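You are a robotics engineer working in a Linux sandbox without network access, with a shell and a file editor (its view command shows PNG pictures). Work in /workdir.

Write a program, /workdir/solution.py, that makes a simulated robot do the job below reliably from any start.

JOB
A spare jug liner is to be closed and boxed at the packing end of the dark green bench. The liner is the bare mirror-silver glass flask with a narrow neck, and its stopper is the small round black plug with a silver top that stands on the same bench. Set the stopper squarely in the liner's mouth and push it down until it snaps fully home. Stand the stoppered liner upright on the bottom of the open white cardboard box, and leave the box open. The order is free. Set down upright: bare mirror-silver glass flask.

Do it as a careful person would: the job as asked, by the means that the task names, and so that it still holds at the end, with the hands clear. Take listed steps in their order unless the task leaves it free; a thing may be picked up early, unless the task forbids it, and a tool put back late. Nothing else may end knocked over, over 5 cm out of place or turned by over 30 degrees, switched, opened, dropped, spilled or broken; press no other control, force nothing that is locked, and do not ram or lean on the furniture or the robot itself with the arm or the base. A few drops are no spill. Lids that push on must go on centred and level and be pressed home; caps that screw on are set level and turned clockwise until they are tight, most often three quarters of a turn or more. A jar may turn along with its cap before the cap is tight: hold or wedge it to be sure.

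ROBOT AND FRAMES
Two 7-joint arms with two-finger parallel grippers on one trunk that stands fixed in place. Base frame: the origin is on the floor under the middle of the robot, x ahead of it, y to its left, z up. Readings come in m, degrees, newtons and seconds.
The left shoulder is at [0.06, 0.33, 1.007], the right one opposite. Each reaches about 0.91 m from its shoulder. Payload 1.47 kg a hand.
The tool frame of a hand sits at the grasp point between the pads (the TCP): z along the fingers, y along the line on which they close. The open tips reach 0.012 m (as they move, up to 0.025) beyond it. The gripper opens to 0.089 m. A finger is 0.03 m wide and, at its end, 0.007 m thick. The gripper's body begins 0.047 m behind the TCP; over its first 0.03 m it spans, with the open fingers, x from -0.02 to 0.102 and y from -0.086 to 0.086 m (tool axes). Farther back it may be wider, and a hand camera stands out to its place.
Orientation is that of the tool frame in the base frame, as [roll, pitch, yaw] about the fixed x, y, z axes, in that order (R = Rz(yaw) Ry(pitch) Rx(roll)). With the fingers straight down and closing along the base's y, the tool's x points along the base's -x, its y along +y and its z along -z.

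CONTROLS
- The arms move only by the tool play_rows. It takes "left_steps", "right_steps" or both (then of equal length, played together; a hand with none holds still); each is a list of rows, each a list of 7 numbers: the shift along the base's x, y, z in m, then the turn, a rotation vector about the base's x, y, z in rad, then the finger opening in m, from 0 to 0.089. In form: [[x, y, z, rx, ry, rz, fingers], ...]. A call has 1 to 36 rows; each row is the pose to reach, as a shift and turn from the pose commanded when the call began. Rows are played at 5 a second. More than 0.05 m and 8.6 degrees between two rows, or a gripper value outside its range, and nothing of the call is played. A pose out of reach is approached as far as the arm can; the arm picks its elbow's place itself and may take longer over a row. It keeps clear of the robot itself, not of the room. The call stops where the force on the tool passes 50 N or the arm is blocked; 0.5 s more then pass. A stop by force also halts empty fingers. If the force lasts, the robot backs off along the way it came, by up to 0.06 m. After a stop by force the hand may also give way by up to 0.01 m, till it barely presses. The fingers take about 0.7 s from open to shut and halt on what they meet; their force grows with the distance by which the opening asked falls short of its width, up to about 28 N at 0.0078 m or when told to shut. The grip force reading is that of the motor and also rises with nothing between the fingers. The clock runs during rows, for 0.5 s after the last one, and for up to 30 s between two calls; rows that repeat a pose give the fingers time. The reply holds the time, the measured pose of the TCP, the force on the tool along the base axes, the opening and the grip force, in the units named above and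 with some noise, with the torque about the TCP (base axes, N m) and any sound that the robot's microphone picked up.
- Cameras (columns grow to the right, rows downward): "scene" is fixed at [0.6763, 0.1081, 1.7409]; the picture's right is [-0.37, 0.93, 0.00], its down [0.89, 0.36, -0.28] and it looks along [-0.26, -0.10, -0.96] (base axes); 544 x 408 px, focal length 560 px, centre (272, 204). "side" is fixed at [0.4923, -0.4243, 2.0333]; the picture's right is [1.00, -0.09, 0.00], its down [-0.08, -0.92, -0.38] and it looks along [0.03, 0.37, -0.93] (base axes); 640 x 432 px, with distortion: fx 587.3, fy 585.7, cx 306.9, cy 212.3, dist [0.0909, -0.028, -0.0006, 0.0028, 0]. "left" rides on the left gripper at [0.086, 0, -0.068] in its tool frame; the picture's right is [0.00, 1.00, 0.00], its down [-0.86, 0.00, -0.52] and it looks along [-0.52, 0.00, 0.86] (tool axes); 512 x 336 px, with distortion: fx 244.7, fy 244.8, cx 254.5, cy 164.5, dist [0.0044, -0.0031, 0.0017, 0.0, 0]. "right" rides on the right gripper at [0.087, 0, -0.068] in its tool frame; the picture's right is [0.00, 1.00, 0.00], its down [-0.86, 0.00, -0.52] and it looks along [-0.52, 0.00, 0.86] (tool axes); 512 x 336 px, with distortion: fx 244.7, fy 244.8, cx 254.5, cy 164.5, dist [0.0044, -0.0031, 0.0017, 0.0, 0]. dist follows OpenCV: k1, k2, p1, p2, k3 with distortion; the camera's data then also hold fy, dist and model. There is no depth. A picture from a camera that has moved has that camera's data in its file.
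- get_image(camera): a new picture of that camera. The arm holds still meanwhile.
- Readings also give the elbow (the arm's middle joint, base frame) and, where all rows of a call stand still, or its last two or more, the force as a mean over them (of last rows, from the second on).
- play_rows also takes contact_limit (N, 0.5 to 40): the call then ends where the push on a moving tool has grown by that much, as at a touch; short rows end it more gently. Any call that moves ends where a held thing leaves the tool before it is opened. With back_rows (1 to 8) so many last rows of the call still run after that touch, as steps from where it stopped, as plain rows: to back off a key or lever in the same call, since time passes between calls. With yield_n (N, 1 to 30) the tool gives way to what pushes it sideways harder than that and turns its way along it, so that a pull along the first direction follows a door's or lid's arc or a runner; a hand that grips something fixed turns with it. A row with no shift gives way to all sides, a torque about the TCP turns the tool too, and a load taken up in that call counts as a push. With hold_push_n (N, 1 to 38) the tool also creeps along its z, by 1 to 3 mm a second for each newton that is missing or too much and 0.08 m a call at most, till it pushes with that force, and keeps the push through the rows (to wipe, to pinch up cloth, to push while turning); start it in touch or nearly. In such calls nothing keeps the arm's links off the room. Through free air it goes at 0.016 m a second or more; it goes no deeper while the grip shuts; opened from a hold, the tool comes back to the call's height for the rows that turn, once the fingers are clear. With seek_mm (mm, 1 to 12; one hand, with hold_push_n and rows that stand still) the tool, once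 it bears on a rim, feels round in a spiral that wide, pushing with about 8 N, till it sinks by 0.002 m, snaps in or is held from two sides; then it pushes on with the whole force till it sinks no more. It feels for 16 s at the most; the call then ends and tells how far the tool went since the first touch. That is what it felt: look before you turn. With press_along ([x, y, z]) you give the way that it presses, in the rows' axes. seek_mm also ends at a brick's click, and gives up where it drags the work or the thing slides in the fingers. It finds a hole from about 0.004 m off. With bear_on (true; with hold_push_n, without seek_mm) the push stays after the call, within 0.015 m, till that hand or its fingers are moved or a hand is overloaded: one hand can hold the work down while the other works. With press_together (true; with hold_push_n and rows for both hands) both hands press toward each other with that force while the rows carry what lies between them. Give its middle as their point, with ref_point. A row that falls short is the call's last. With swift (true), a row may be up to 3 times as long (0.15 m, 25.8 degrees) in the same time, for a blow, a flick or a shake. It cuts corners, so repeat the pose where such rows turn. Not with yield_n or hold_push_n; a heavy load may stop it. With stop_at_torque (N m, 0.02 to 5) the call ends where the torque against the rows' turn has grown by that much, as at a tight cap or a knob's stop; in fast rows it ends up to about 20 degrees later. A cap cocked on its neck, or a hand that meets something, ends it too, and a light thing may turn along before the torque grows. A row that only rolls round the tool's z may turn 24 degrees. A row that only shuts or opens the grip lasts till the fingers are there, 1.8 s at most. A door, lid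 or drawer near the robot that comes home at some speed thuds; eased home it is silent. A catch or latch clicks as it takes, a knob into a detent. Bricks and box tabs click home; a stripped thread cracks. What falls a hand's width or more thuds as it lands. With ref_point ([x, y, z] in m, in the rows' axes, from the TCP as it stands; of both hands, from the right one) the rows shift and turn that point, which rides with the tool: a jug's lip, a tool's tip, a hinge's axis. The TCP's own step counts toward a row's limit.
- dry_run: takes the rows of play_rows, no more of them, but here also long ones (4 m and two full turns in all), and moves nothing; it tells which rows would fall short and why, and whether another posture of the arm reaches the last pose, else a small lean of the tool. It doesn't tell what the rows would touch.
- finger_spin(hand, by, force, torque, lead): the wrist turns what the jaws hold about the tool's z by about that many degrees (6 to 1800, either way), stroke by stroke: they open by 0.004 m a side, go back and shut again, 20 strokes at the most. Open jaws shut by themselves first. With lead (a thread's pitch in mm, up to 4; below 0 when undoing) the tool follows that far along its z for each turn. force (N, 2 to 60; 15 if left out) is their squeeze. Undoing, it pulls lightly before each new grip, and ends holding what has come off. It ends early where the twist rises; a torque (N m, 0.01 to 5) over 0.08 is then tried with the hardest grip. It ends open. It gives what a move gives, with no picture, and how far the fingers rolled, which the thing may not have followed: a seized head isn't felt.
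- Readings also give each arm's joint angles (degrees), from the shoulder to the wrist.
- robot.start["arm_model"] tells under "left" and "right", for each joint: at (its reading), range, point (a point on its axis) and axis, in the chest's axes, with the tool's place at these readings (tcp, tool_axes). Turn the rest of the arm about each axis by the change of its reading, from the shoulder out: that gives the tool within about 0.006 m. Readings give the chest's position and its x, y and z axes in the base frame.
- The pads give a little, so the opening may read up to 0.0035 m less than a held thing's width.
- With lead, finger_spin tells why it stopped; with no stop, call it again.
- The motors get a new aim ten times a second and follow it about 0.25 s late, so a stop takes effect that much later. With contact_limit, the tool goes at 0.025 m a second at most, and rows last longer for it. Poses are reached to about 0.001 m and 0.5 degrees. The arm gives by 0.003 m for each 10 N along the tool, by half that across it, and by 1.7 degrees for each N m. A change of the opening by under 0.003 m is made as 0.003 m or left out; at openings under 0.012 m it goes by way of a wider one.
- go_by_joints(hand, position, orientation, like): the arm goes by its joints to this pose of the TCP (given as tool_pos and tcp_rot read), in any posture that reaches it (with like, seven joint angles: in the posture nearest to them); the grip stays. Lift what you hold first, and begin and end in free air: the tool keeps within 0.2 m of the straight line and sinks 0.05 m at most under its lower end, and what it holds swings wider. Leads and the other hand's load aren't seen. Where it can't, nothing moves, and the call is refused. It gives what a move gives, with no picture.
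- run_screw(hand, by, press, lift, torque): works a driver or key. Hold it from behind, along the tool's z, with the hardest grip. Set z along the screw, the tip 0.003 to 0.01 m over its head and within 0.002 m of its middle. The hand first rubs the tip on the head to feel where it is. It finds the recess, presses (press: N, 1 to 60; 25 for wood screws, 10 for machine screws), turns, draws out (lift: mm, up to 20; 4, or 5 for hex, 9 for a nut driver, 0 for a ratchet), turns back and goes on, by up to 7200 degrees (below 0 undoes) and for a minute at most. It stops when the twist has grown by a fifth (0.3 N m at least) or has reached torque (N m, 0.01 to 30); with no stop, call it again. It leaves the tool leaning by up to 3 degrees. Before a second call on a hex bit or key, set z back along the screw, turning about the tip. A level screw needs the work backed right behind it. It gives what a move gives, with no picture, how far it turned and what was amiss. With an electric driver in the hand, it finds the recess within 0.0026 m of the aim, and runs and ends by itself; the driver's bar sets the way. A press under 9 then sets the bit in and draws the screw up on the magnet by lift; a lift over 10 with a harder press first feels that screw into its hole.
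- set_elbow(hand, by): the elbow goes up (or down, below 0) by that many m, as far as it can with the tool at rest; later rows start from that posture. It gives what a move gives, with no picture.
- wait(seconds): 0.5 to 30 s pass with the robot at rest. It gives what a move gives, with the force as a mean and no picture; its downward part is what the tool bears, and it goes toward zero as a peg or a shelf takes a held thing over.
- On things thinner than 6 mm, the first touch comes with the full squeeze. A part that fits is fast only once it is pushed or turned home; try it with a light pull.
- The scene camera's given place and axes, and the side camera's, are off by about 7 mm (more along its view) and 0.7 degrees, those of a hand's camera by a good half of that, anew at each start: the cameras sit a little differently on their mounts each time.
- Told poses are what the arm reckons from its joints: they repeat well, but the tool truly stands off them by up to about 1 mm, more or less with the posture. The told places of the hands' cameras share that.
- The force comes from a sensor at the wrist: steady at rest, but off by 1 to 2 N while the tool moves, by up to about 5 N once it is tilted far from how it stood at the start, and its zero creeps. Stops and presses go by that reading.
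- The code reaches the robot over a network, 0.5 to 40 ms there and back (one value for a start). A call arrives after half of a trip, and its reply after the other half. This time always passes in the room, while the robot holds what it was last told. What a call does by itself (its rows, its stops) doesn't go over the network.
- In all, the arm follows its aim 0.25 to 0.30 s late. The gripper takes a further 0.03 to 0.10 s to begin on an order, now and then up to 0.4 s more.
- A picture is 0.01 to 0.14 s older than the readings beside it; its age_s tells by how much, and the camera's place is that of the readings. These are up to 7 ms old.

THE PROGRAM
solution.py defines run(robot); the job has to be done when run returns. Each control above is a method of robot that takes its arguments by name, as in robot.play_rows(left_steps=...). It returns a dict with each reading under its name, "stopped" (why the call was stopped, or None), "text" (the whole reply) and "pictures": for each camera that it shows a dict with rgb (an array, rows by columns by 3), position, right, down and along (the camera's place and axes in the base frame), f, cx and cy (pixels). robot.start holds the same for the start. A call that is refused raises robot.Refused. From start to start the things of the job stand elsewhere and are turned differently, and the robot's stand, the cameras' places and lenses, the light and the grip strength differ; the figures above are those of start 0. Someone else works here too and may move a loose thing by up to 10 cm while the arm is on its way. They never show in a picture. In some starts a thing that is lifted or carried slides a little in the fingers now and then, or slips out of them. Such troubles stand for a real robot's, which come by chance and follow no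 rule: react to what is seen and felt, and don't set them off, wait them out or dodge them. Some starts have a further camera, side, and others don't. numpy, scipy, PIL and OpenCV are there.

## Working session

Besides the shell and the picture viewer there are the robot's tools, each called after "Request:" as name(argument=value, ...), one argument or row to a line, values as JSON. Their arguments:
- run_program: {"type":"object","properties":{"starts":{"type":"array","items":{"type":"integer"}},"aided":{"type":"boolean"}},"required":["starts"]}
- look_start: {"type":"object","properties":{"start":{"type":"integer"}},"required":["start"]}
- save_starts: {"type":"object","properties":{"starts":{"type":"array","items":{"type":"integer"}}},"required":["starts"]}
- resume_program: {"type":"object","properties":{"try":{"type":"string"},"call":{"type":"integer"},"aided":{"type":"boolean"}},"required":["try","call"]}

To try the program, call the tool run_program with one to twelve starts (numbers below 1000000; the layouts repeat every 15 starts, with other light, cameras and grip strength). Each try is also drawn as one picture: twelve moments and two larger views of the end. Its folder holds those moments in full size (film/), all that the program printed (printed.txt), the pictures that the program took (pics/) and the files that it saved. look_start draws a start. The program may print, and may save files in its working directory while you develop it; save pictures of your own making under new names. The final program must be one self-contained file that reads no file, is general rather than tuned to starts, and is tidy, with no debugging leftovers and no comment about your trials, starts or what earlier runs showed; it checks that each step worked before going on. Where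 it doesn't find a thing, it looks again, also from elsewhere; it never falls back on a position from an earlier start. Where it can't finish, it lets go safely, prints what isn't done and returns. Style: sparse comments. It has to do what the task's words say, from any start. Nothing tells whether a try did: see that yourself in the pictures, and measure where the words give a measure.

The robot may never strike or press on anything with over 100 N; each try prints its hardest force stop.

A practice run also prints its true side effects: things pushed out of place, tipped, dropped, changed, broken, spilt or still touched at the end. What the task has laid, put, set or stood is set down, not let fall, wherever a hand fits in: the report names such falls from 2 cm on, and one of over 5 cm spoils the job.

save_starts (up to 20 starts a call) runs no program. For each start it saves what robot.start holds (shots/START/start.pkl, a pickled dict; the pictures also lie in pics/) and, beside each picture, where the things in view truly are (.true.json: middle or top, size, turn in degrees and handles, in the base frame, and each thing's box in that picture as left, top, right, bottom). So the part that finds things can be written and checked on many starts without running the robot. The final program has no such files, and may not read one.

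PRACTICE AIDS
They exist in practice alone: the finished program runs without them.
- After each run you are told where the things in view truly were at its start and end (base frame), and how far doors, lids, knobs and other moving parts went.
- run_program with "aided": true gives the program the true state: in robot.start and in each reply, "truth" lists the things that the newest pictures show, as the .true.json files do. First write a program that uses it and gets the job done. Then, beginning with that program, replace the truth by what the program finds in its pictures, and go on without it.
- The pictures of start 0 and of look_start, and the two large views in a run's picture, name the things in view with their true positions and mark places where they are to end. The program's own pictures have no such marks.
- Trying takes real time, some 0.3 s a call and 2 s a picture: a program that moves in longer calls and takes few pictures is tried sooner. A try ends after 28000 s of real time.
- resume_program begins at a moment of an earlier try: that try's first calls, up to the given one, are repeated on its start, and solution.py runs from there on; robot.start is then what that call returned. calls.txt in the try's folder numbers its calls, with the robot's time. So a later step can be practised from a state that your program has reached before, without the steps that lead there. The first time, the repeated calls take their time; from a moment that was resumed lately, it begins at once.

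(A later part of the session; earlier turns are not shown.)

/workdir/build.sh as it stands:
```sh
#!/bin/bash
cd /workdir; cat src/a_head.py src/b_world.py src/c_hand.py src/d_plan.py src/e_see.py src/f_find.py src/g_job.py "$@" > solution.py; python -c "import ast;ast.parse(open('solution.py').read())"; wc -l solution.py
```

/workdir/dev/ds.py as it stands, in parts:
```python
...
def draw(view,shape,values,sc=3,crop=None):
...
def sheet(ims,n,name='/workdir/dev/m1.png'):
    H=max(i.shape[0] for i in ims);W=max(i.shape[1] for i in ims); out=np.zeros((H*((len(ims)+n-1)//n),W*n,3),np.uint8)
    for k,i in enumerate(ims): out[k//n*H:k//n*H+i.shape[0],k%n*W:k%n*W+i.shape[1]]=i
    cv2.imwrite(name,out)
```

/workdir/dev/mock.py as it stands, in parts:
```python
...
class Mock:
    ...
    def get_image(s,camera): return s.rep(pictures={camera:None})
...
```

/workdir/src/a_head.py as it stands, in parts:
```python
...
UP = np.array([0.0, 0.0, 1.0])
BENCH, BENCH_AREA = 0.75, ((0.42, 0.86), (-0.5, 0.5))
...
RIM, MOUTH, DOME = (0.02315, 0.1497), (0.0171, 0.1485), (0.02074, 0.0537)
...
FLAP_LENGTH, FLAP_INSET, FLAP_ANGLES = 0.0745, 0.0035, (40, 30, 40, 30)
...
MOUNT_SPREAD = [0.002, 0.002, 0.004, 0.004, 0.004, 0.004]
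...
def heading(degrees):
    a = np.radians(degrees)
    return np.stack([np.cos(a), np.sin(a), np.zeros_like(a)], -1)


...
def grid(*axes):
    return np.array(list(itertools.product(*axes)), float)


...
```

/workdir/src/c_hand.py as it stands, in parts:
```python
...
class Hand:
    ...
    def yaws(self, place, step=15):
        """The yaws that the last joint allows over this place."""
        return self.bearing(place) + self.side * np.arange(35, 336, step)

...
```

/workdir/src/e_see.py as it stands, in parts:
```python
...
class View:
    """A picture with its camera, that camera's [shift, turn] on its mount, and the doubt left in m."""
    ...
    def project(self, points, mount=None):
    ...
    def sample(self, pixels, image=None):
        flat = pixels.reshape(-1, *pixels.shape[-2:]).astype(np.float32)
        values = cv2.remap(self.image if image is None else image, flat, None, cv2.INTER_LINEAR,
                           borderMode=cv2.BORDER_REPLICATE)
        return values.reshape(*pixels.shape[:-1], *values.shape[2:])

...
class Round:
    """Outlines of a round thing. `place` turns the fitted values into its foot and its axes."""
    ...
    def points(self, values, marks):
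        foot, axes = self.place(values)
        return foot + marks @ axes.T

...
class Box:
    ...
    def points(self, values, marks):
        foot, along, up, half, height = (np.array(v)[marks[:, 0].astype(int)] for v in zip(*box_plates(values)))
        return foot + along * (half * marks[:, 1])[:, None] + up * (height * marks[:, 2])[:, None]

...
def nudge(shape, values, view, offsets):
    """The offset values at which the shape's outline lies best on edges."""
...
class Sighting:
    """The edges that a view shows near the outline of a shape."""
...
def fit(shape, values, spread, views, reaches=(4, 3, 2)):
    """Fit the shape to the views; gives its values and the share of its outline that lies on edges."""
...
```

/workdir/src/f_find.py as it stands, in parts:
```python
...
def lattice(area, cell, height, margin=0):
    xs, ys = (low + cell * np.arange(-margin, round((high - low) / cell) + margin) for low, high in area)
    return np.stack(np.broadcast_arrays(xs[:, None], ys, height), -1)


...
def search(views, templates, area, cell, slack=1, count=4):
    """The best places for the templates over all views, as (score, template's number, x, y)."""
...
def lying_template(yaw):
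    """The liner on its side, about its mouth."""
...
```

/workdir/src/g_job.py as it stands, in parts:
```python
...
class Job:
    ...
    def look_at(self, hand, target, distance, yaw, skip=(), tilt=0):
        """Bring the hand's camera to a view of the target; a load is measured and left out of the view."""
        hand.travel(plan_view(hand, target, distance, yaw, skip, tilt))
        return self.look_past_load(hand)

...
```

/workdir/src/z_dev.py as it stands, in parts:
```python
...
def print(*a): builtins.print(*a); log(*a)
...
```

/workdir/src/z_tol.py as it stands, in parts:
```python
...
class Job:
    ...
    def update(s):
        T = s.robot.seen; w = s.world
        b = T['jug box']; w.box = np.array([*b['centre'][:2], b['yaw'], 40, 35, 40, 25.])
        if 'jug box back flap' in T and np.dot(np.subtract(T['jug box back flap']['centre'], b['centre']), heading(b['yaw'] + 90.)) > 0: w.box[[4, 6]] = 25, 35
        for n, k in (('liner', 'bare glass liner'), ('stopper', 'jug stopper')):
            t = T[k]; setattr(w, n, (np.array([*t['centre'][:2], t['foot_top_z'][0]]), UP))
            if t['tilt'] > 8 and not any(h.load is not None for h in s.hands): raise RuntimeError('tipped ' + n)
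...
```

View /workdir/dev/m1.png

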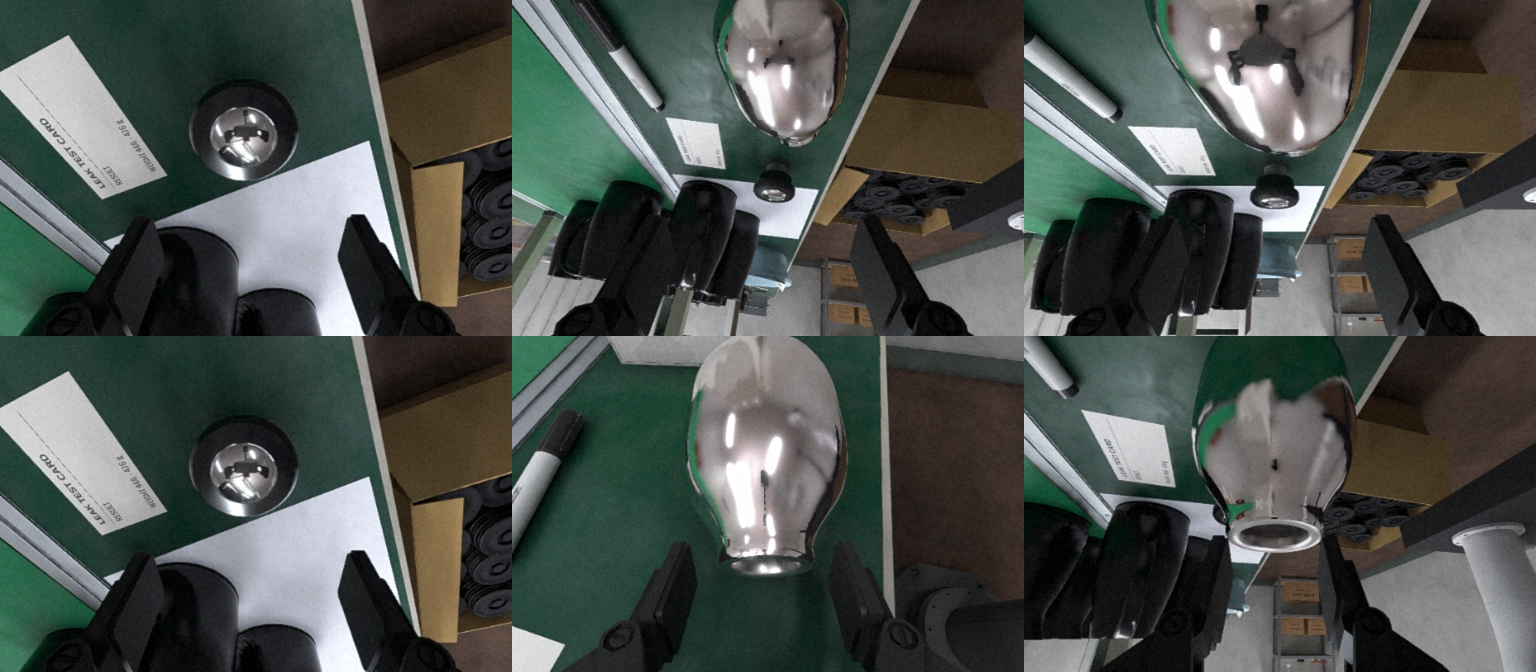

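```bash
cd /workdir/dev; python - <<'E'
from ds import *
import json
t=json.load(open(glob.glob('/workdir/shots/8/pics/*scene.true.json')[0])); 
T=t if isinstance(t,list) else t.get('things',t)
for x in T: print({k:v for k,v in x.items() if k in('name','centre','top','size','yaw')})
ims=[]
for s in range(15):
    st=pickle.load(open(f'/workdir/shots/{s}/start.pkl','rb'))
    T=json.load(open(glob.glob(f'/workdir/shots/{s}/pics/*scene.true.json')[0])); T=T if isinstance(T,list) else T.get('things',T)
    print(s,list(st['pictures']),[(x['name'][-5:],x['centre'][:2]) for x in T if x['name'] in ('bare glass liner','jug stopper','jug box')])
    v=View(st['pictures']['scene'],np.zeros(6),0.01)
    pts=lattice(((0.35,0.9),(-0.45,0.45)),0.003,BENCH); im=np.clip(v.sample(v.project(pts))[...,::-1],0,1)**0.6*255; im=np.ascontiguousarray(im.astype(np.uint8))
    for x in (0.45,0.5): cv2.line(im,(0,int((x-0.35)/0.003)),(20,int((x-0.35)/0.003)),(0,0,255),1); cv2.line(im,(140,int((x-0.35)/0.003)),(160,int((x-0.35)/0.003)),(0,0,255),1)
    ims.append(im)
sheet(ims,5)
E
```

```text
{'name': 'bare glass liner', 'centre': [0.583, 0.077, 0.825], 'size': [0.1, 0.1, 0.151], 'yaw': 167.0}
{'name': 'gift box', 'top': [0.729, -0.223, 0.753], 'size': [0.184, 0.144], 'yaw': 99.0}
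{'name': 'jug box back flap', 'centre': [0.641, -0.237, 1.002]}
{'name': 'jug box right flap', 'centre': [0.711, -0.108, 0.993]}
{'name': 'jug stopper', 'centre': [0.6, 0.24, 0.777], 'size': [0.07, 0.07, 0.055], 'yaw': -90.0}
{'name': 'jug box', 'centre': [0.729, -0.223, 0.859], 'size': [0.19, 0.15, 0.219], 'yaw': 99.0}
{'name': 'jug box left flap', 'centre': [0.747, -0.338, 0.993]}
0 ['scene', 'right', 'left', 'side'] [('liner', [0.611, 0.119]), ('g box', [0.606, -0.138]), ('opper', [0.6, 0.24])]
1 ['scene', 'right', 'left', 'side'] [('liner', [0.608, 0.018]), ('opper', [0.6, 0.14]), ('g box', [0.693, -0.263])]
2 ['scene', 'right', 'left', 'side'] [('liner', [0.552, 0.036]), ('opper', [0.6, 0.24]), ('g box', [0.685, -0.228])]
3 ['scene', 'right', 'left', 'side'] [('liner', [0.576, 0.051]), ('opper', [0.6, 0.19]), ('g box', [0.596, -0.22])]
4 ['scene', 'right', 'left', 'side'] [('liner', [0.565, 0.014]), ('opper', [0.55, 0.19]), ('g box', [0.538, -0.24])]
5 ['scene', 'right', 'left', 'side'] [('liner', [0.511, -0.023]), ('g box', [0.549, -0.223]), ('opper', [0.55, 0.14])]
6 ['scene', 'right', 'left', 'side'] [('liner', [0.6, 0.027]), ('g box', [0.619, -0.216]), ('opper', [0.55, 0.24])]
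7 ['scene', 'right', 'left', 'side'] [('liner', [0.608, -0.06]), ('opper', [0.6, 0.14]), ('g box', [0.597, -0.315])]
8 ['scene', 'right', 'left', 'side'] [('liner', [0.583, 0.077]), ('opper', [0.6, 0.24]), ('g box', [0.729, -0.223])]
9 ['scene', 'right', 'left', 'side'] [('liner', [0.553, 0.019]), ('opper', [0.6, 0.24]), ('g box', [0.675, -0.176])]
10 ['scene', 'right', 'left', 'side'] [('liner', [0.592, 0.069]), ('g box', [0.702, -0.226]), ('opper', [0.6, 0.24])]
11 ['scene', 'right', 'left', 'side'] [('liner', [0.546, -0.02]), ('g box', [0.646, -0.279]), ('opper', [0.6, 0.19])]
12 ['scene', 'right', 'left', 'side'] [('liner', [0.564, 0.005]), ('g box', [0.617, -0.202]), ('opper', [0.6, 0.14])]
13 ['scene', 'right', 'left', 'side'] [('liner', [0.6, -0.054]), ('opper', [0.55, 0.14]), ('g box', [0.598, -0.309])]
14 ['scene', 'right', 'left', 'side'] [('liner', [0.601, 0.069]), ('opper', [0.6, 0.19]), ('g box', [0.689, -0.237])]
```

View /workdir/dev/m1.png

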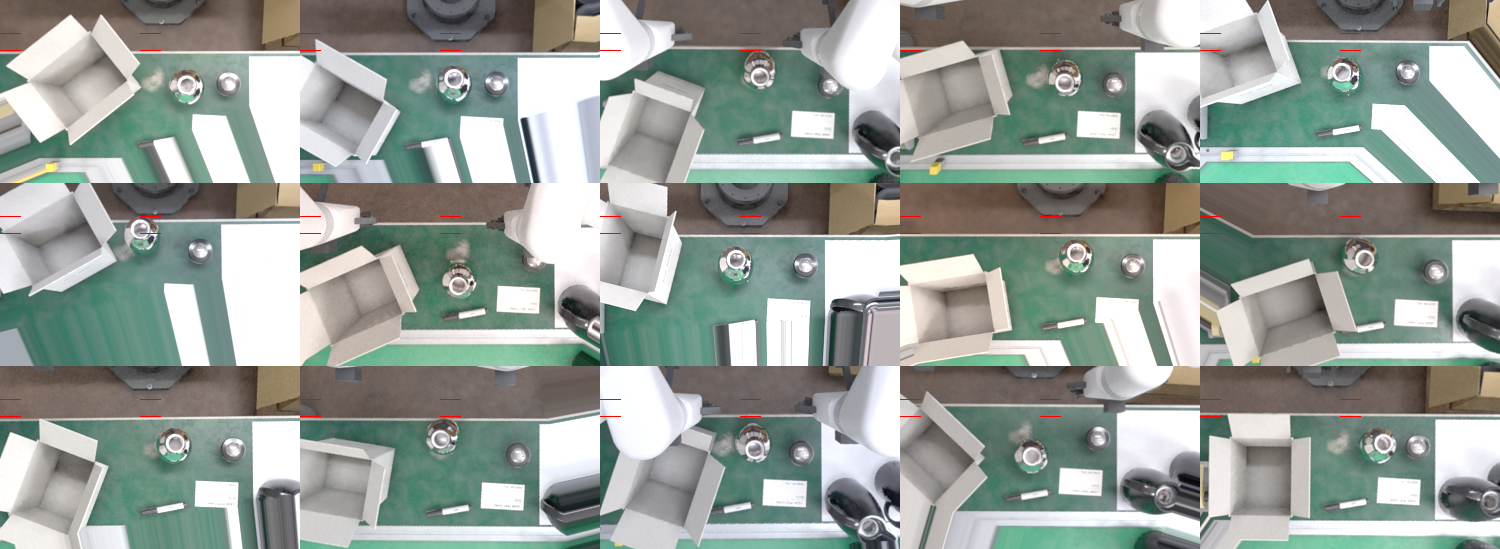

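```bash
cd /workdir; cat > src/z_exp.py <<'E'

import pickle
def run(robot):
    job = Job(robot); h = job.hands[0]; W = job.world
    T = {t['name']: t for t in robot.start['truth']}
    r = robot.get_image(camera='side'); T.update({t['name']: t for t in r['truth']})
    W.box = np.array([*T['jug box']['centre'][:2], T['jug box']['yaw'], *FLAP_ANGLES]); W.stopper = np.array([*T['jug stopper']['centre'][:2], BENCH])
    c = np.array(T['bare glass liner']['centre']); W.fallen = np.array([c[0], c[1] + 0.075, 0.796, 90])
    out = []
    for yaw in h.yaws(c)[[0, 4, 8, 12, 16, 20]]:
        for d in (0.17, 0.24):
            v = job.look_at(h, c + [0, 0.04, 0], d, yaw); out.append(v)
    pickle.dump(([(v.picture, v.valid) for v in out], T), open('views.pkl', 'wb'))
E
./build.sh src/z_exp.py
```

```text
1396 solution.py
```

Request:
resume_program(
  try="015_start23",
  call=27,
  aided=true,
)

```text
start 23: the program crashed; ended at 49 s after 1 calls; force stops 0; side effects: liner tipped; picture: runs/022_start23/film.png
truly, at the start (base frame, m): bare glass liner middle [0.583, 0.077, 0.825], turned 167.0 degrees; gift box top [0.729, -0.223, 0.753], turned 99.0 degrees; jug box back flap middle [0.641, -0.237, 1.002], turned to 25.0 degrees (shut -90.0, open 35.0); jug box right flap middle [0.711, -0.108, 0.993], turned to 40.0 degrees (shut -90.0, open 40.0); jug stopper middle [0.6, 0.24, 0.777], turned -90.0 degrees; jug box left flap middle [0.747, -0.338, 0.993], turned to 40.0 degrees (shut -90.0, open 40.0)
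truly, at the end (base frame, m): bare glass liner middle [0.596, 0.007, 0.796], turned -167.0 degrees; gift box top [0.729, -0.223, 0.753], turned 99.0 degrees; jug stopper middle [0.6, 0.24, 0.777], turned -90.0 degrees; vacuum jug middle [0.743, 0.366, 0.852], turned 70.0 degrees; leak test card middle [0.73, 0.2, 0.75], turned -93.0 degrees; vacuum jug's liner middle [0.748, 0.381, 0.844], turned -127.0 degrees; silicone seal ring middle [0.748, 0.381, 0.922], turned -127.0 degrees; jug base middle [0.748, 0.381, 0.759], turned 70.0 degrees; packing paper middle [0.664, 0.49, 0.75], its own corners [[0.514, 0.67, 0.75], [0.514, 0.31, 0.75], [0.814, 0.31, 0.75], [0.814, 0.67, 0.75]], 100% lying open; vacuum jug middle [0.708, 0.515, 0.852], turned 125.0 degrees; vacuum jug's liner middle [0.699, 0.528, 0.845], turned 50.0 degrees; silicone seal ring middle [0.699, 0.528, 0.923], turned 50.0 degrees; jug base middle [0.698, 0.528, 0.759], turned 125.0 degrees; marker pen middle [0.77, 0.04, 0.759], turned -80.0 degrees; jug box back flap middle [0.641, -0.237, 1.002], turned to 25.0 degrees (shut -90.0, open 35.0); vacuum jug's liner middle [0.935, 0.42, 0.847], turned 172.0 degrees
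truly, parts that move: jug box back flap turns from -90 (shut) to 35 (open) degrees: 25 at the start, 25 to 25 on the way, 25 at the end; jug box right flap turns from -90 (shut) to 40 (open) degrees: 40 at the start, 40 to 40 on the way, 40 at the end; jug box left flap turns from -90 (shut) to 40 (open) degrees: 40 at the start, 40 to 40 on the way, 40 at the end; jug box front flap turns from -90 (shut) to 35 (open) degrees: 35 at the start, 35 to 35 on the way, 35 at the end
Traceback (most recent call last):
  File "solution.py", line 1390, in run
    W.box = np.array([*T['jug box']['centre'][:2], T['jug box']['yaw'], *FLAP_ANGLES]); W.stopper = np.array([*T['jug stopper']['centre'][:2], BENCH])
                       ~^^^^^^^^^^^
KeyError: 'jug box'
```

Request:
resume_program(
  try="015_start25",
  call=27,
  aided=true,
)

```text
start 25: the program crashed; ended at 48 s after 1 calls; force stops 0; side effects: liner tipped; picture: runs/023_start25/film.png
truly, at the start (base frame, m): bare glass liner middle [0.592, 0.069, 0.825], turned -108.0 degrees; gift box top [0.702, -0.226, 0.753], turned -22.0 degrees; jug box left flap middle [0.594, -0.183, 0.993], turned to 40.0 degrees (shut -90.0, open 40.0); jug box front flap middle [0.667, -0.314, 0.998], turned to 35.0 degrees (shut -90.0, open 35.0); jug box back flap middle [0.735, -0.144, 1.002], turned to 25.0 degrees (shut -90.0, open 35.0); jug box middle [0.702, -0.226, 0.859], turned -22.0 degrees; jug box right flap middle [0.811, -0.269, 0.993], turned to 40.0 degrees (shut -90.0, open 40.0); jug stopper middle [0.6, 0.24, 0.777], turned -90.0 degrees
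truly, at the end (base frame, m): bare glass liner middle [0.58, -0.005, 0.796], turned 176.0 degrees; gift box top [0.702, -0.226, 0.753], turned -22.0 degrees; jug stopper middle [0.6, 0.24, 0.777], turned -90.0 degrees; leak test card middle [0.73, 0.2, 0.75], turned -93.0 degrees; vacuum jug middle [0.743, 0.366, 0.852], turned 70.0 degrees; vacuum jug's liner middle [0.748, 0.381, 0.844], turned -127.0 degrees; silicone seal ring middle [0.748, 0.381, 0.922], turned -127.0 degrees; jug base middle [0.748, 0.381, 0.759], turned 70.0 degrees; packing paper middle [0.664, 0.49, 0.75], its own corners [[0.514, 0.67, 0.75], [0.514, 0.31, 0.75], [0.814, 0.31, 0.75], [0.814, 0.67, 0.75]], 100% lying open; marker pen middle [0.77, 0.04, 0.759], turned -80.0 degrees; vacuum jug middle [0.708, 0.515, 0.852], turned 125.0 degrees; vacuum jug's liner middle [0.699, 0.528, 0.845], turned 50.0 degrees; silicone seal ring middle [0.699, 0.528, 0.923], turned 50.0 degrees; jug base middle [0.698, 0.528, 0.759], turned 125.0 degrees; jug box left flap middle [0.594, -0.183, 0.993], turned to 40.0 degrees (shut -90.0, open 40.0); vacuum jug middle [0.951, 0.417, 0.855], turned 170.0 degrees
truly, parts that move: jug box left flap turns from -90 (shut) to 40 (open) degrees: 40 at the start, 40 to 40 on the way, 40 at the end; jug box front flap turns from -90 (shut) to 35 (open) degrees: 35 at the start, 35 to 35 on the way, 35 at the end; jug box back flap turns from -90 (shut) to 35 (open) degrees: 25 at the start, 25 to 25 on the way, 25 at the end; jug box right flap turns from -90 (shut) to 40 (open) degrees: 40 at the start, 40 to 40 on the way, 40 at the end
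Traceback (most recent call last):
  File "solution.py", line 1390, in run
    W.box = np.array([*T['jug box']['centre'][:2], T['jug box']['yaw'], *FLAP_ANGLES]); W.stopper = np.array([*T['jug stopper']['centre'][:2], BENCH])
                       ~^^^^^^^^^^^
KeyError: 'jug box'
```

```bash
cd /workdir; sed -i "s/W.box = np.array(\[\*T\['jug box'\]\['centre'\]\[:2\], T\['jug box'\]\['yaw'\], \*FLAP_ANGLES\])/W.box = np.array([*T['gift box']['top'][:2], T['gift box']['yaw'], *FLAP_ANGLES])/" src/z_exp.py; ./build.sh src/z_exp.py
```

```text
1396 solution.py
```

Request:
resume_program(
  try="015_start23",
  call=27,
  aided=true,
)

```text
start 23: the program ran to its end; ended at 76 s after 25 calls; force stops 0; side effects: liner tipped; picture: runs/024_start23/film.png
truly, at the start (base frame, m): bare glass liner middle [0.583, 0.077, 0.825], turned 167.0 degrees; gift box top [0.729, -0.223, 0.753], turned 99.0 degrees; jug box back flap middle [0.641, -0.237, 1.002], turned to 25.0 degrees (shut -90.0, open 35.0); jug box right flap middle [0.711, -0.108, 0.993], turned to 40.0 degrees (shut -90.0, open 40.0); jug stopper middle [0.6, 0.24, 0.777], turned -90.0 degrees; jug box left flap middle [0.747, -0.338, 0.993], turned to 40.0 degrees (shut -90.0, open 40.0)
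truly, at the end (base frame, m): bare glass liner middle [0.596, 0.007, 0.796], turned -167.0 degrees; gift box top [0.729, -0.223, 0.753], turned 99.0 degrees; jug box right flap middle [0.711, -0.108, 0.993], turned to 40.0 degrees (shut -90.0, open 40.0); jug stopper middle [0.6, 0.24, 0.777], turned -90.0 degrees; marker pen middle [0.77, 0.04, 0.759], turned -80.0 degrees; leak test card middle [0.73, 0.2, 0.75], turned -93.0 degrees; jug box back flap middle [0.641, -0.237, 1.002], turned to 25.0 degrees (shut -90.0, open 35.0); jug box middle [0.729, -0.223, 0.859], turned 99.0 degrees; jug box front flap middle [0.822, -0.208, 0.998], turned to 35.0 degrees (shut -90.0, open 35.0); silicone seal ring middle [0.748, 0.381, 0.922], turned -127.0 degrees; vacuum jug middle [0.743, 0.366, 0.852], turned 70.0 degrees; vacuum jug's liner middle [0.748, 0.381, 0.844], turned -127.0 degrees; jug base middle [0.748, 0.381, 0.759], turned 70.0 degrees; jug box left flap middle [0.747, -0.338, 0.993], turned to 40.0 degrees (shut -90.0, open 40.0)
truly, parts that move: jug box back flap turns from -90 (shut) to 35 (open) degrees: 25 at the start, 25 to 25 on the way, 25 at the end; jug box right flap turns from -90 (shut) to 40 (open) degrees: 40 at the start, 40 to 40 on the way, 40 at the end; jug box left flap turns from -90 (shut) to 40 (open) degrees: 40 at the start, 40 to 40 on the way, 40 at the end; jug box front flap turns from -90 (shut) to 35 (open) degrees: 35 at the start, 35 to 35 on the way, 35 at the end
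```

Request:
resume_program(
  try="015_start25",
  call=27,
  aided=true,
)

```text
start 25: the program ran to its end; ended at 74 s after 25 calls; force stops 0; side effects: liner tipped; picture: runs/025_start25/film.png
truly, at the start (base frame, m): bare glass liner middle [0.592, 0.069, 0.825], turned -108.0 degrees; gift box top [0.702, -0.226, 0.753], turned -22.0 degrees; jug box left flap middle [0.594, -0.183, 0.993], turned to 40.0 degrees (shut -90.0, open 40.0); jug box front flap middle [0.667, -0.314, 0.998], turned to 35.0 degrees (shut -90.0, open 35.0); jug box back flap middle [0.735, -0.144, 1.002], turned to 25.0 degrees (shut -90.0, open 35.0); jug box middle [0.702, -0.226, 0.859], turned -22.0 degrees; jug box right flap middle [0.811, -0.269, 0.993], turned to 40.0 degrees (shut -90.0, open 40.0); jug stopper middle [0.6, 0.24, 0.777], turned -90.0 degrees
truly, at the end (base frame, m): bare glass liner middle [0.58, -0.005, 0.796], turned 176.0 degrees; gift box top [0.702, -0.226, 0.753], turned -22.0 degrees; jug box left flap middle [0.594, -0.183, 0.993], turned to 40.0 degrees (shut -90.0, open 40.0); jug box back flap middle [0.735, -0.144, 1.002], turned to 25.0 degrees (shut -90.0, open 35.0); jug stopper middle [0.6, 0.24, 0.777], turned -90.0 degrees; marker pen middle [0.77, 0.04, 0.759], turned -80.0 degrees; leak test card middle [0.73, 0.2, 0.75], turned -93.0 degrees; jug box middle [0.702, -0.226, 0.859], turned -22.0 degrees; jug box front flap middle [0.667, -0.314, 0.998], turned to 35.0 degrees (shut -90.0, open 35.0); silicone seal ring middle [0.748, 0.381, 0.922], turned -127.0 degrees; vacuum jug middle [0.743, 0.366, 0.852], turned 70.0 degrees; jug box right flap middle [0.811, -0.269, 0.993], turned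 to 40.0 degrees (shut -90.0, open 40.0); vacuum jug's liner middle [0.748, 0.381, 0.844], turned -127.0 degrees; jug base middle [0.748, 0.381, 0.759], turned 70.0 degrees
truly, parts that move: jug box left flap turns from -90 (shut) to 40 (open) degrees: 40 at the start, 40 to 40 on the way, 40 at the end; jug box front flap turns from -90 (shut) to 35 (open) degrees: 35 at the start, 35 to 35 on the way, 35 at the end; jug box back flap turns from -90 (shut) to 35 (open) degrees: 25 at the start, 25 to 25 on the way, 25 at the end; jug box right flap turns from -90 (shut) to 40 (open) degrees: 40 at the start, 40 to 40 on the way, 40 at the end
```

```bash
cd /workdir/dev; cat > lie5.py <<'E'
from ds import *
np.set_printoptions(precision=1,suppress=True,linewidth=200)
ims=[]
for r,phi in (('024_start23',102),('025_start25',81)):
    V,T=pickle.load(open(f'/workdir/runs/{r}/views.pkl','rb')); c=np.array(T['bare glass liner']['centre']); mouth=c+0.0755*heading(phi)
    for pic,valid in V:
        v=View(pic,np.zeros(6),0.003); v.valid=valid
        hs=phi+np.arange(-16,17,2.0); area=[(mouth[0]-0.03,mouth[0]+0.03),(mouth[1]-0.03,mouth[1]+0.03)]
        out=[]
        for cell,slack in ((0.002,2),(0.002,3),(0.003,2)):
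            s,i,x,y=search([v],[lying_template(h) for h in hs],area,cell,slack,1)[0]; d=np.array([x,y,0])-mouth
            out.append(f'{s:.2f} h{hs[i]-phi:+3.0f} al{d@heading(phi)*1000:+5.1f} ac{d@heading(phi+90)*1000:+5.1f}')
        print(r,((v.position-mouth)@np.column_stack([heading(phi),heading(phi+90),UP])*1000),out)
        im=np.clip(v.image[:,:,::-1],0,1)**0.7*255; im=np.ascontiguousarray(im.astype(np.uint8))
        t=lying_template(hs[i]); 
        for p in v.project(t[:,:3]+[x,y,0]): cv2.circle(im,tuple(p.round().astype(int).tolist()),1,(0,0,255),-1)
        ims.append(im[:,50:-50])
sheet(ims[0:12:1][:8]+ims[12:24:3],4)
E
python lie5.py
```

```text
024_start23 [-33.1  27.9 166.1] ['0.43 h +4 al -2.4 ac -1.5', '0.53 h +2 al -2.4 ac -1.5', '0.46 h +2 al -4.2 ac -5.2']
024_start23 [-27.9  82.3 222.7] ['0.43 h +4 al -1.2 ac -5.9', '0.49 h +4 al -2.8 ac -3.5', '0.45 h +4 al +1.7 ac -6.5']
024_start23 [-88.7  28.9 157. ] ['0.39 h +4 al +9.4 ac -4.0', '0.43 h +4 al +5.9 ac -1.2', '0.37 h +2 al+13.4 ac -9.0']
024_start23 [-110.9   44.4  221.9] ['0.38 h +4 al +5.9 ac -1.2', '0.47 h +4 al +2.4 ac +1.5', '0.42 h +4 al +5.2 ac -4.2']
024_start23 [-94.8 -35.1 157.3] ['0.37 h+12 al-10.4 ac+18.6', '0.45 h -2 al +8.2 ac +0.3', '0.37 h +6 al+10.7 ac +6.9']
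024_start23 [-118.8  -46.4  221.5] ['0.42 h +2 al +7.8 ac -1.7', '0.49 h +2 al +6.3 ac +0.7', '0.45 h +6 al+10.7 ac +6.9']
024_start23 [-39.4 -44.4 165.6] ['0.44 h -2 al +0.8 ac +3.9', '0.49 h +0 al +3.6 ac +7.4', '0.47 h +0 al +5.9 ac -1.2']
024_start23 [-44.5 -98.3 222. ] ['0.46 h -4 al +8.7 ac +2.2', '0.52 h -2 al +7.1 ac +4.6', '0.49 h -2 al +6.5 ac +1.7']
024_start23 [ 16.  -45.2 157.1] ['0.41 h +2 al-20.3 ac+10.4', '0.48 h +2 al-21.4 ac+14.8', '0.43 h +0 al-16.4 ac +9.6']
024_start23 [ 38.2 -60.7 221.8] ['0.43 h +0 al -8.9 ac +6.0', '0.49 h +2 al-10.1 ac+10.3', '0.47 h +2 al-10.5 ac +8.4']
024_start23 [ -3.4   6.7 165.9] ['0.42 h +4 al-15.7 ac +3.3', '0.50 h +4 al-16.8 ac +7.7', '0.44 h +6 al-14.0 ac +6.1']
024_start23 [ 45.9  30.9 221.6] ['0.43 h +2 al -6.3 ac -0.7', '0.49 h +4 al-17.6 ac +3.7', '0.46 h +4 al-14.7 ac +3.1']
025_start25 [-45.2  40.4 166.1] ['0.39 h+10 al +0.7 ac +8.2', '0.47 h +8 al -9.2 ac +6.7', '0.38 h +8 al -0.9 ac +5.9']
025_start25 [-58.5  93.8 222.5] ['0.42 h +8 al -0.3 ac +2.0', '0.49 h+10 al -3.2 ac +7.6', '0.46 h+10 al -0.9 ac +5.9']
025_start25 [-98.   23.1 157.5] ['0.39 h +6 al +5.9 ac +0.9', '0.45 h +8 al +3.3 ac +4.6', '0.38 h +8 al +5.5 ac +3.9']
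025_start25 [-122.9   30.8  223.2] ['0.43 h +6 al +2.0 ac +0.3', '0.49 h +6 al -0.6 ac +4.0', '0.45 h +6 al +3.0 ac +0.5']
025_start25 [-82.3 -37.9 157.8] ['0.42 h +2 al+11.9 ac +1.9', '0.46 h +2 al +9.6 ac +3.5', '0.42 h +0 al+11.9 ac +1.9']
025_start25 [-100.9  -56.2  222.1] ['0.43 h +2 al +5.9 ac +0.9', '0.50 h +2 al +2.0 ac +0.3', '0.45 h +2 al +6.4 ac -2.0']
025_start25 [-27.3 -28.5 166.2] ['0.44 h +2 al +0.0 ac +0.0', '0.51 h +4 al -0.3 ac +2.0', '0.45 h +4 al -3.4 ac +2.5']
025_start25 [-13.9 -81.9 222.6] ['0.43 h +2 al +5.3 ac +4.9', '0.50 h +2 al +3.0 ac +6.6', '0.45 h +2 al +5.5 ac +3.9']
025_start25 [ 25.3 -11.4 157.6] ['0.35 h +2 al +3.3 ac +4.6', '0.40 h +4 al -2.9 ac +5.6', '0.39 h+10 al-17.6 ac+15.4']
025_start25 [ 51.  -18.6 222.8] ['0.42 h +4 al-11.4 ac +8.3', '0.47 h +4 al-13.4 ac +8.0', '0.45 h +4 al-10.3 ac +7.5']
025_start25 [ -9.8  31.  165.7] ['0.42 h+10 al-18.0 ac+11.3', '0.49 h +6 al-17.1 ac +5.4', '0.46 h+12 al-17.6 ac+15.4']
025_start25 [ 28.8  69.1 222.7] ['0.43 h +8 al-13.4 ac +8.0', '0.49 h +8 al-13.4 ac +8.0', '0.45 h+10 al-10.8 ac+10.4']
```

View /workdir/dev/m1.png

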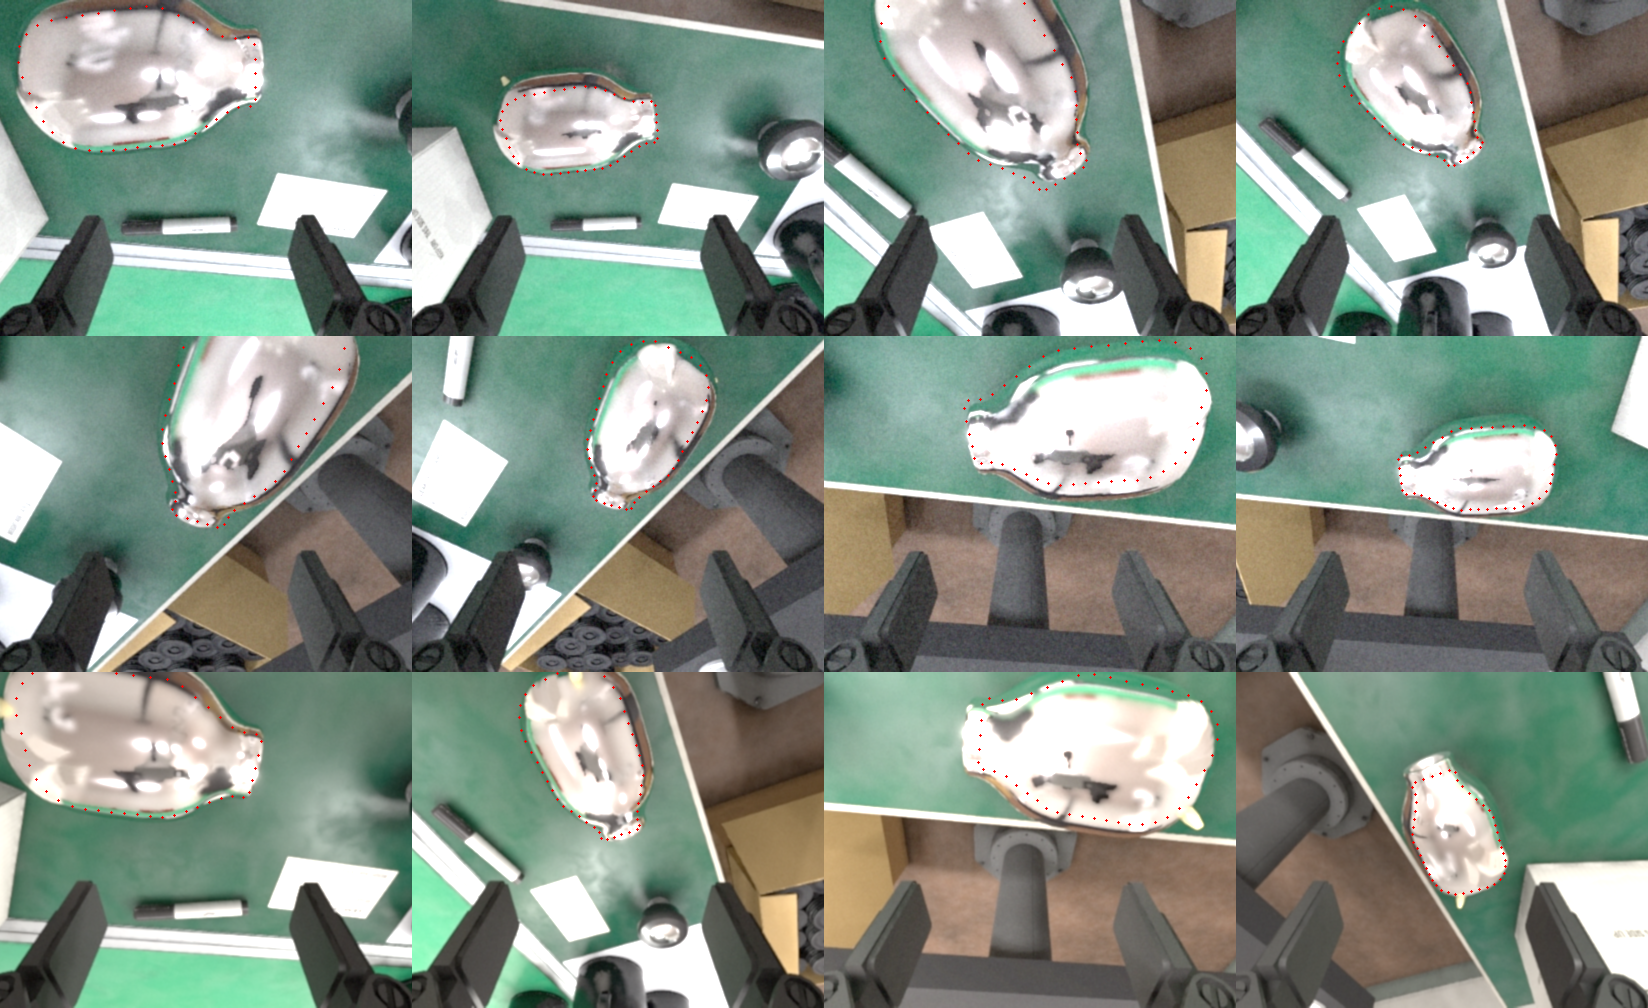

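```bash
cd /workdir/dev; cat > lie6.py <<'E'
from ds import *
from scipy.interpolate import PchipInterpolator as PI
from scipy.optimize import least_squares
np.set_printoptions(precision=1,suppress=True,linewidth=200)
HS=np.array([0.0,0.004,0.012,0.025,0.045,0.07,0.09,0.105,0.12,0.133]); R0=np.array([0.022,0.031,0.039,0.044,0.046,0.046,0.044,0.039,0.031,0.022])
def shape(R,neck=0.021):
    h=np.unique(np.r_[HS,np.arange(0.018,0.13,0.007)]); body=list(zip(PI(HS,R)(h),h))
    return Round([([RIM,(0.0235,0.146),(neck,0.134)],0),(body,0)],[],lying)
D=[]
for r,phi in (('024_start23',103),('025_start25',85)):
    V,T=pickle.load(open(f'/workdir/runs/{r}/views.pkl','rb')); c=np.array(T['bare glass liner']['centre']); views=[]; mount=np.zeros(6)
    for pic,valid in V:
        v=View(pic,mount,0.003); v.valid=valid; views.append(v)
    D.append([views,np.r_[c+0.0755*heading(phi),phi],mount,c])
if __name__=='__main__':
  R=R0.copy()
  for it,reach in enumerate((6,5,4,3,3,2.5)):
    sh=shape(R); S=[[Sighting(sh,val,v,reach) for v in views] for views,val,m,c in D]
    def res(p):
        out=[]
        for k,(d,ss) in enumerate(zip(D,S)):
            q=p[10+7*k:17+7*k]; val=np.r_[d[3]+0.0755*heading(q[0]),q[0]]
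            for s in ss:
                m=s.marks.copy(); rad=np.linalg.norm(m[:,:2],axis=1); add=np.interp(m[:,2],HS,p[:10]-R)*(m[:,2]<0.1335); m[:,:2]*=(1+add/rad)[:,None]
                out.append(np.sqrt(s.weights)*np.sum((s.view.project(sh.points(val,m),q[1:])-s.pixels)*s.normals,1))
            out.append(q[1:]/MOUNT_SPREAD*2)
        out.append((p[:10]-R0)/0.002)
        return np.concatenate(out)
    p=np.r_[R,*[np.r_[d[1][3],d[2]] for d in D]]
    p=least_squares(res,p,loss='cauchy',f_scale=1.2,x_scale=np.r_[[1e-3]*10,[1,*[1e-3]*6]*2],max_nfev=8).x
    R=p[:10]
    for k,d in enumerate(D): q=p[10+7*k:17+7*k]; d[1]=np.r_[d[3]+0.0755*heading(q[0]),q[0]]; d[2][:]=q[1:]
    print(R*1000,[(round(d[1][3],1),d[2]*1000) for d in D],np.mean([s.hits.mean() for ss in S for s in ss]).round(2))
  pickle.dump((R,[(d[1],d[2]) for d in D]),open('prof.pkl','wb'))
  sheet([draw(v,shape(R),d[1],2,520) for d in D for v in d[0][::3]],4)
E
python lie6.py
```

```text
[27.7 32.2 37.  44.5 46.5 46.1 44.6 39.7 31.8 22.6] [(np.float64(104.1), array([  2.3,  -0.1,  -4.4,  -0.2,  -0.8, -18.5])), (np.float64(85.1), array([ 1. , -0.2, -2.9, -7.6,  0.3,  0.8]))] 0.26
[28.9 29.2 35.9 44.5 46.6 46.  44.8 40.1 32.5 22.2] [(np.float64(103.9), array([  2.9,  -0. ,  -5.8,   0.5,  -1.4, -15.2])), (np.float64(85.3), array([ 1. ,  0.1, -2.5, -8.1,  1.7,  8.5]))] 0.38
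[26.9 29.6 34.  44.4 46.6 46.2 45.  40.7 33.  21.8] [(np.float64(103.3), array([ 2.4, -0.3, -5.9, -0.1,  0.9, -5.1])), (np.float64(85.2), array([ 1.3,  0.7, -1.8, -6.8,  0.4, 14.5]))] 0.43
[25.  31.  33.8 44.1 46.6 46.3 45.2 40.9 32.9 21.6] [(np.float64(103.1), array([ 2. , -0.6, -5.8, -1. ,  2.7,  0.9])), (np.float64(85.3), array([ 1.5,  1.5, -1.3, -3.3, -0.1, 19. ]))] 0.51
[25.9 29.6 33.3 44.  46.6 46.4 45.3 41.3 32.8 21.7] [(np.float64(102.9), array([ 1.6, -0.5, -5.7,  0. ,  4.5,  5.3])), (np.float64(85.3), array([ 1.5,  1.7, -1.2, -2.8,  0. , 20.6]))] 0.52
[24.5 27.9 32.9 43.8 46.7 46.5 45.3 41.5 32.7 21.9] [(np.float64(102.9), array([ 1.6, -0.4, -5.4,  0.7,  4. ,  8.4])), (np.float64(85.4), array([ 1.5,  1.8, -1. , -1.9, -0.1, 21.4]))] 0.53
```

View /workdir/dev/m1.png

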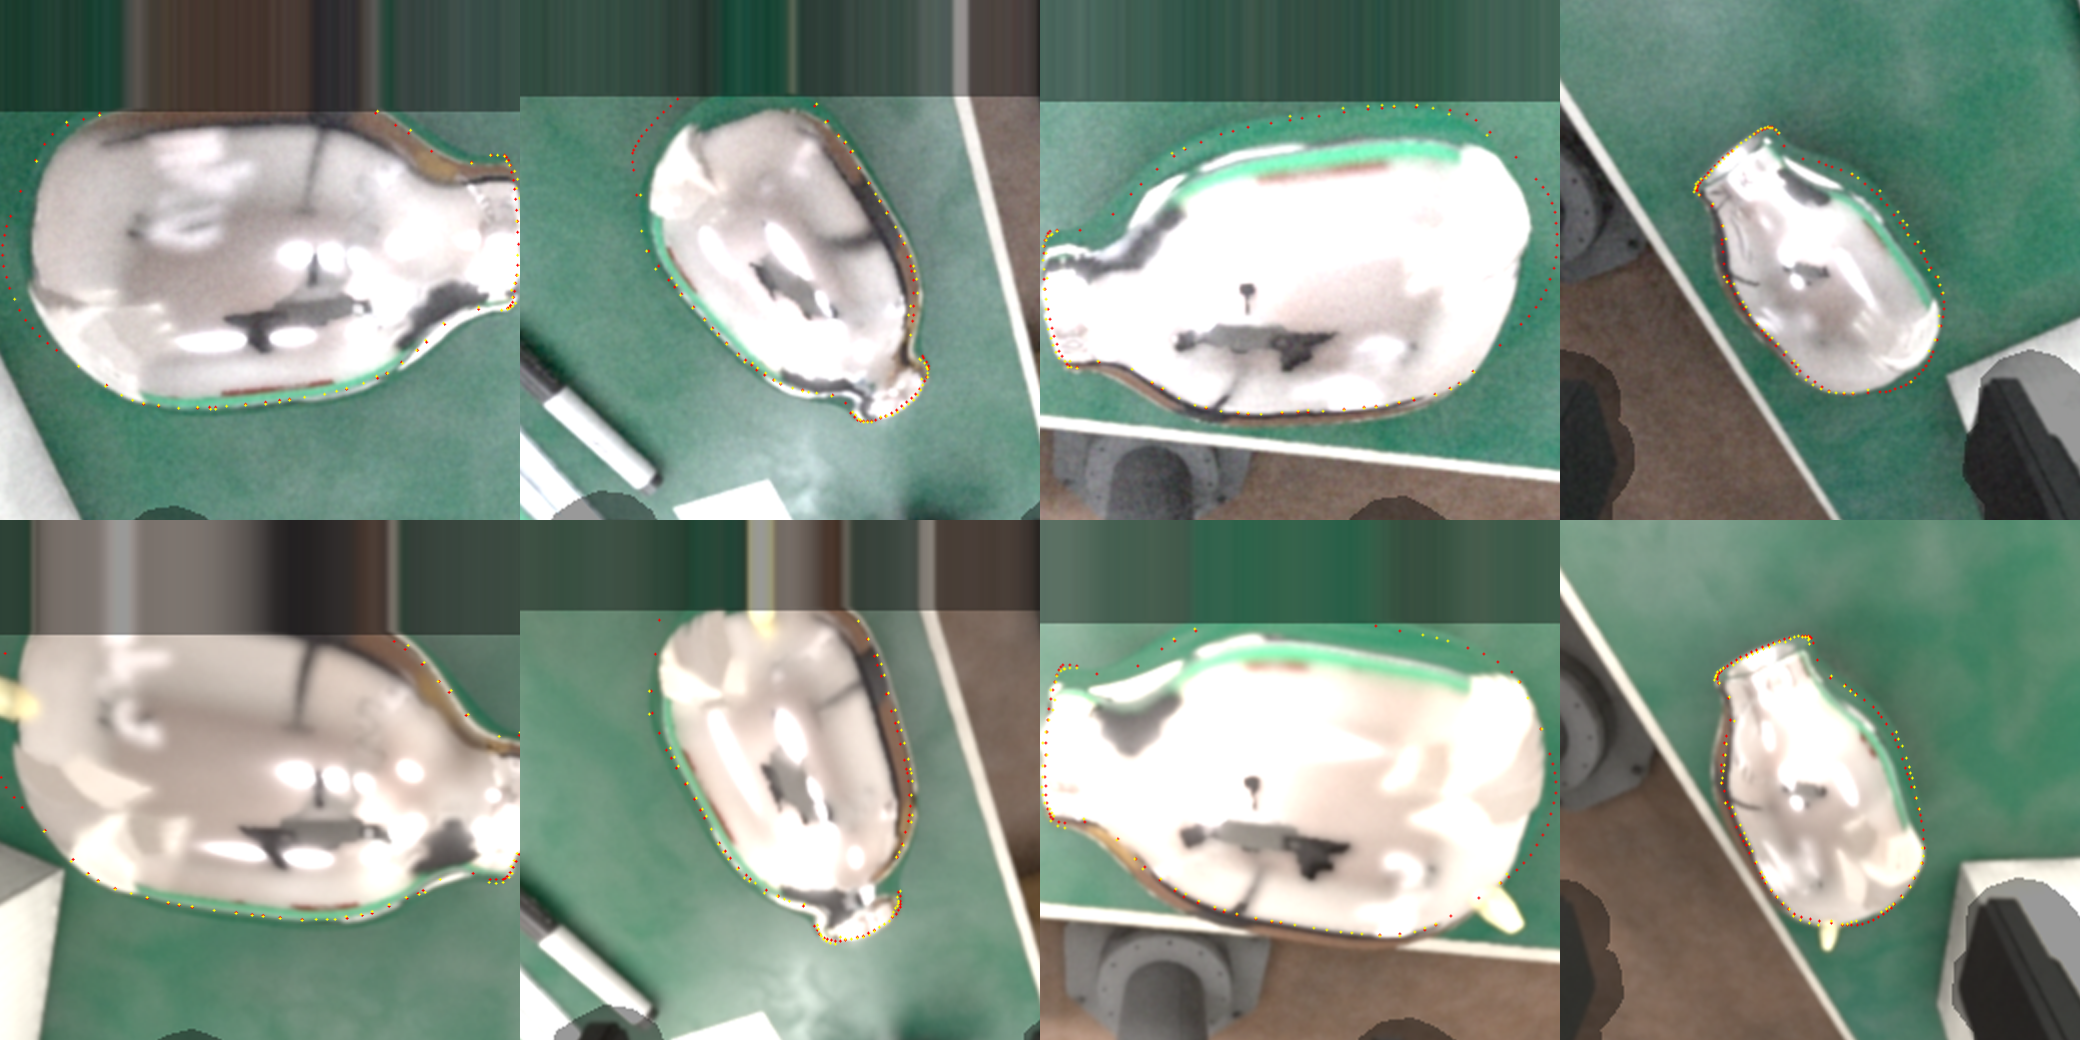

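```bash
cd /workdir/dev; cat > lie7.py <<'E'
from lie6 import *
R,vals=pickle.load(open('prof.pkl','rb'))
BODY=[(0.021,0.001),(0.034,0.011),(0.041,0.02),(0.0445,0.029),(0.046,0.038),(0.0467,0.048),(0.0467,0.058),(0.0465,0.069),(0.046,0.08),(0.045,0.091),(0.0428,0.1),(0.0395,0.109),(0.034,0.118),(0.022,0.133)]
sh=Round([([RIM,(0.0235,0.146),(0.021,0.134)],0),(BODY,0)],[],lying)
rng=np.random.default_rng(0)
SH=grid(np.arange(-6,7)*0.002,np.arange(-6,7)*0.002,[0],(-6,-3,0,3,6))
for name,sets in (('1 far',[(i,) for i in range(1,12,2)]),('2 far',[(1,7),(3,9),(5,11),(1,5),(3,7),(7,11)]),('3 far',[(1,5,9),(3,7,11)]),('3 near',[(0,4,8),(2,6,10)])):
  E=[]
  for d,(val,m) in zip(D,vals):
    for idx in sets:
        for k in range(4):
            views=[d[0][i] for i in idx]; st=val+rng.normal(size=4)*[0.005,0.005,0,4]
            v=nudge(sh,st,views[-1],SH); v,s=fit(sh,v,[0.01,0.01,0.001,6],views,(6,4,3,2)); e=v-val
            E.append([e[:3]@heading(val[3])*1000,e[:3]@heading(val[3]+90)*1000,e[3],s*100])
  E=np.array(E); print(name,'mean',E.mean(0),'sd',E.std(0),'max',np.abs(E).max(0),'minsup',E[:,3].min())
  S=[fit(sh,nudge(sh,val+[*(0.06*heading(a)[:2]),0,0],d[0][sets[0][-1]],SH),[0.01,0.01,0.001,6],[d[0][i] for i in sets[0]],(6,4,3,2))[1] for a in range(0,360,45)]; print('   false',np.array(S)*100)
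E
python lie7.py
```

```text
1 far mean [-0.1 -0.1 -0.9 59.3] sd [2.4 4.6 2.3 8. ] max [ 3.8 11.6  8.2 76.6] minsup 46.217220306396484
   false [23.9 23.8 18.1 21.  19.3 25.  22.7 17.5]
2 far mean [ 0.7  2.7  0.  44.4] sd [2.6 5.6 2.8 9.4] max [ 4.3 15.6 10.6 62.3] minsup 29.937511444091797
   false [19.7 12.2 12.3 15.2 21.  13.5 21.  15.7]
3 far mean [-1.   2.8  0.2 43.7] sd [1.5 4.8 2.  6.2] max [ 3.1 12.3  4.8 52. ] minsup 30.881053924560547
   false [13.3  9.1 11.5 14.6 15.7 17.6 20.4  9.2]
3 near mean [-2.6  3.5 -0.  37.7] sd [3.1 4.2 2.8 3.3] max [ 7.4 12.9  6.1 43.8] minsup 31.420692443847656
   false [ 5.1 10.4  9.3 11.5 12.6 14.1 20.6  7.8]
```

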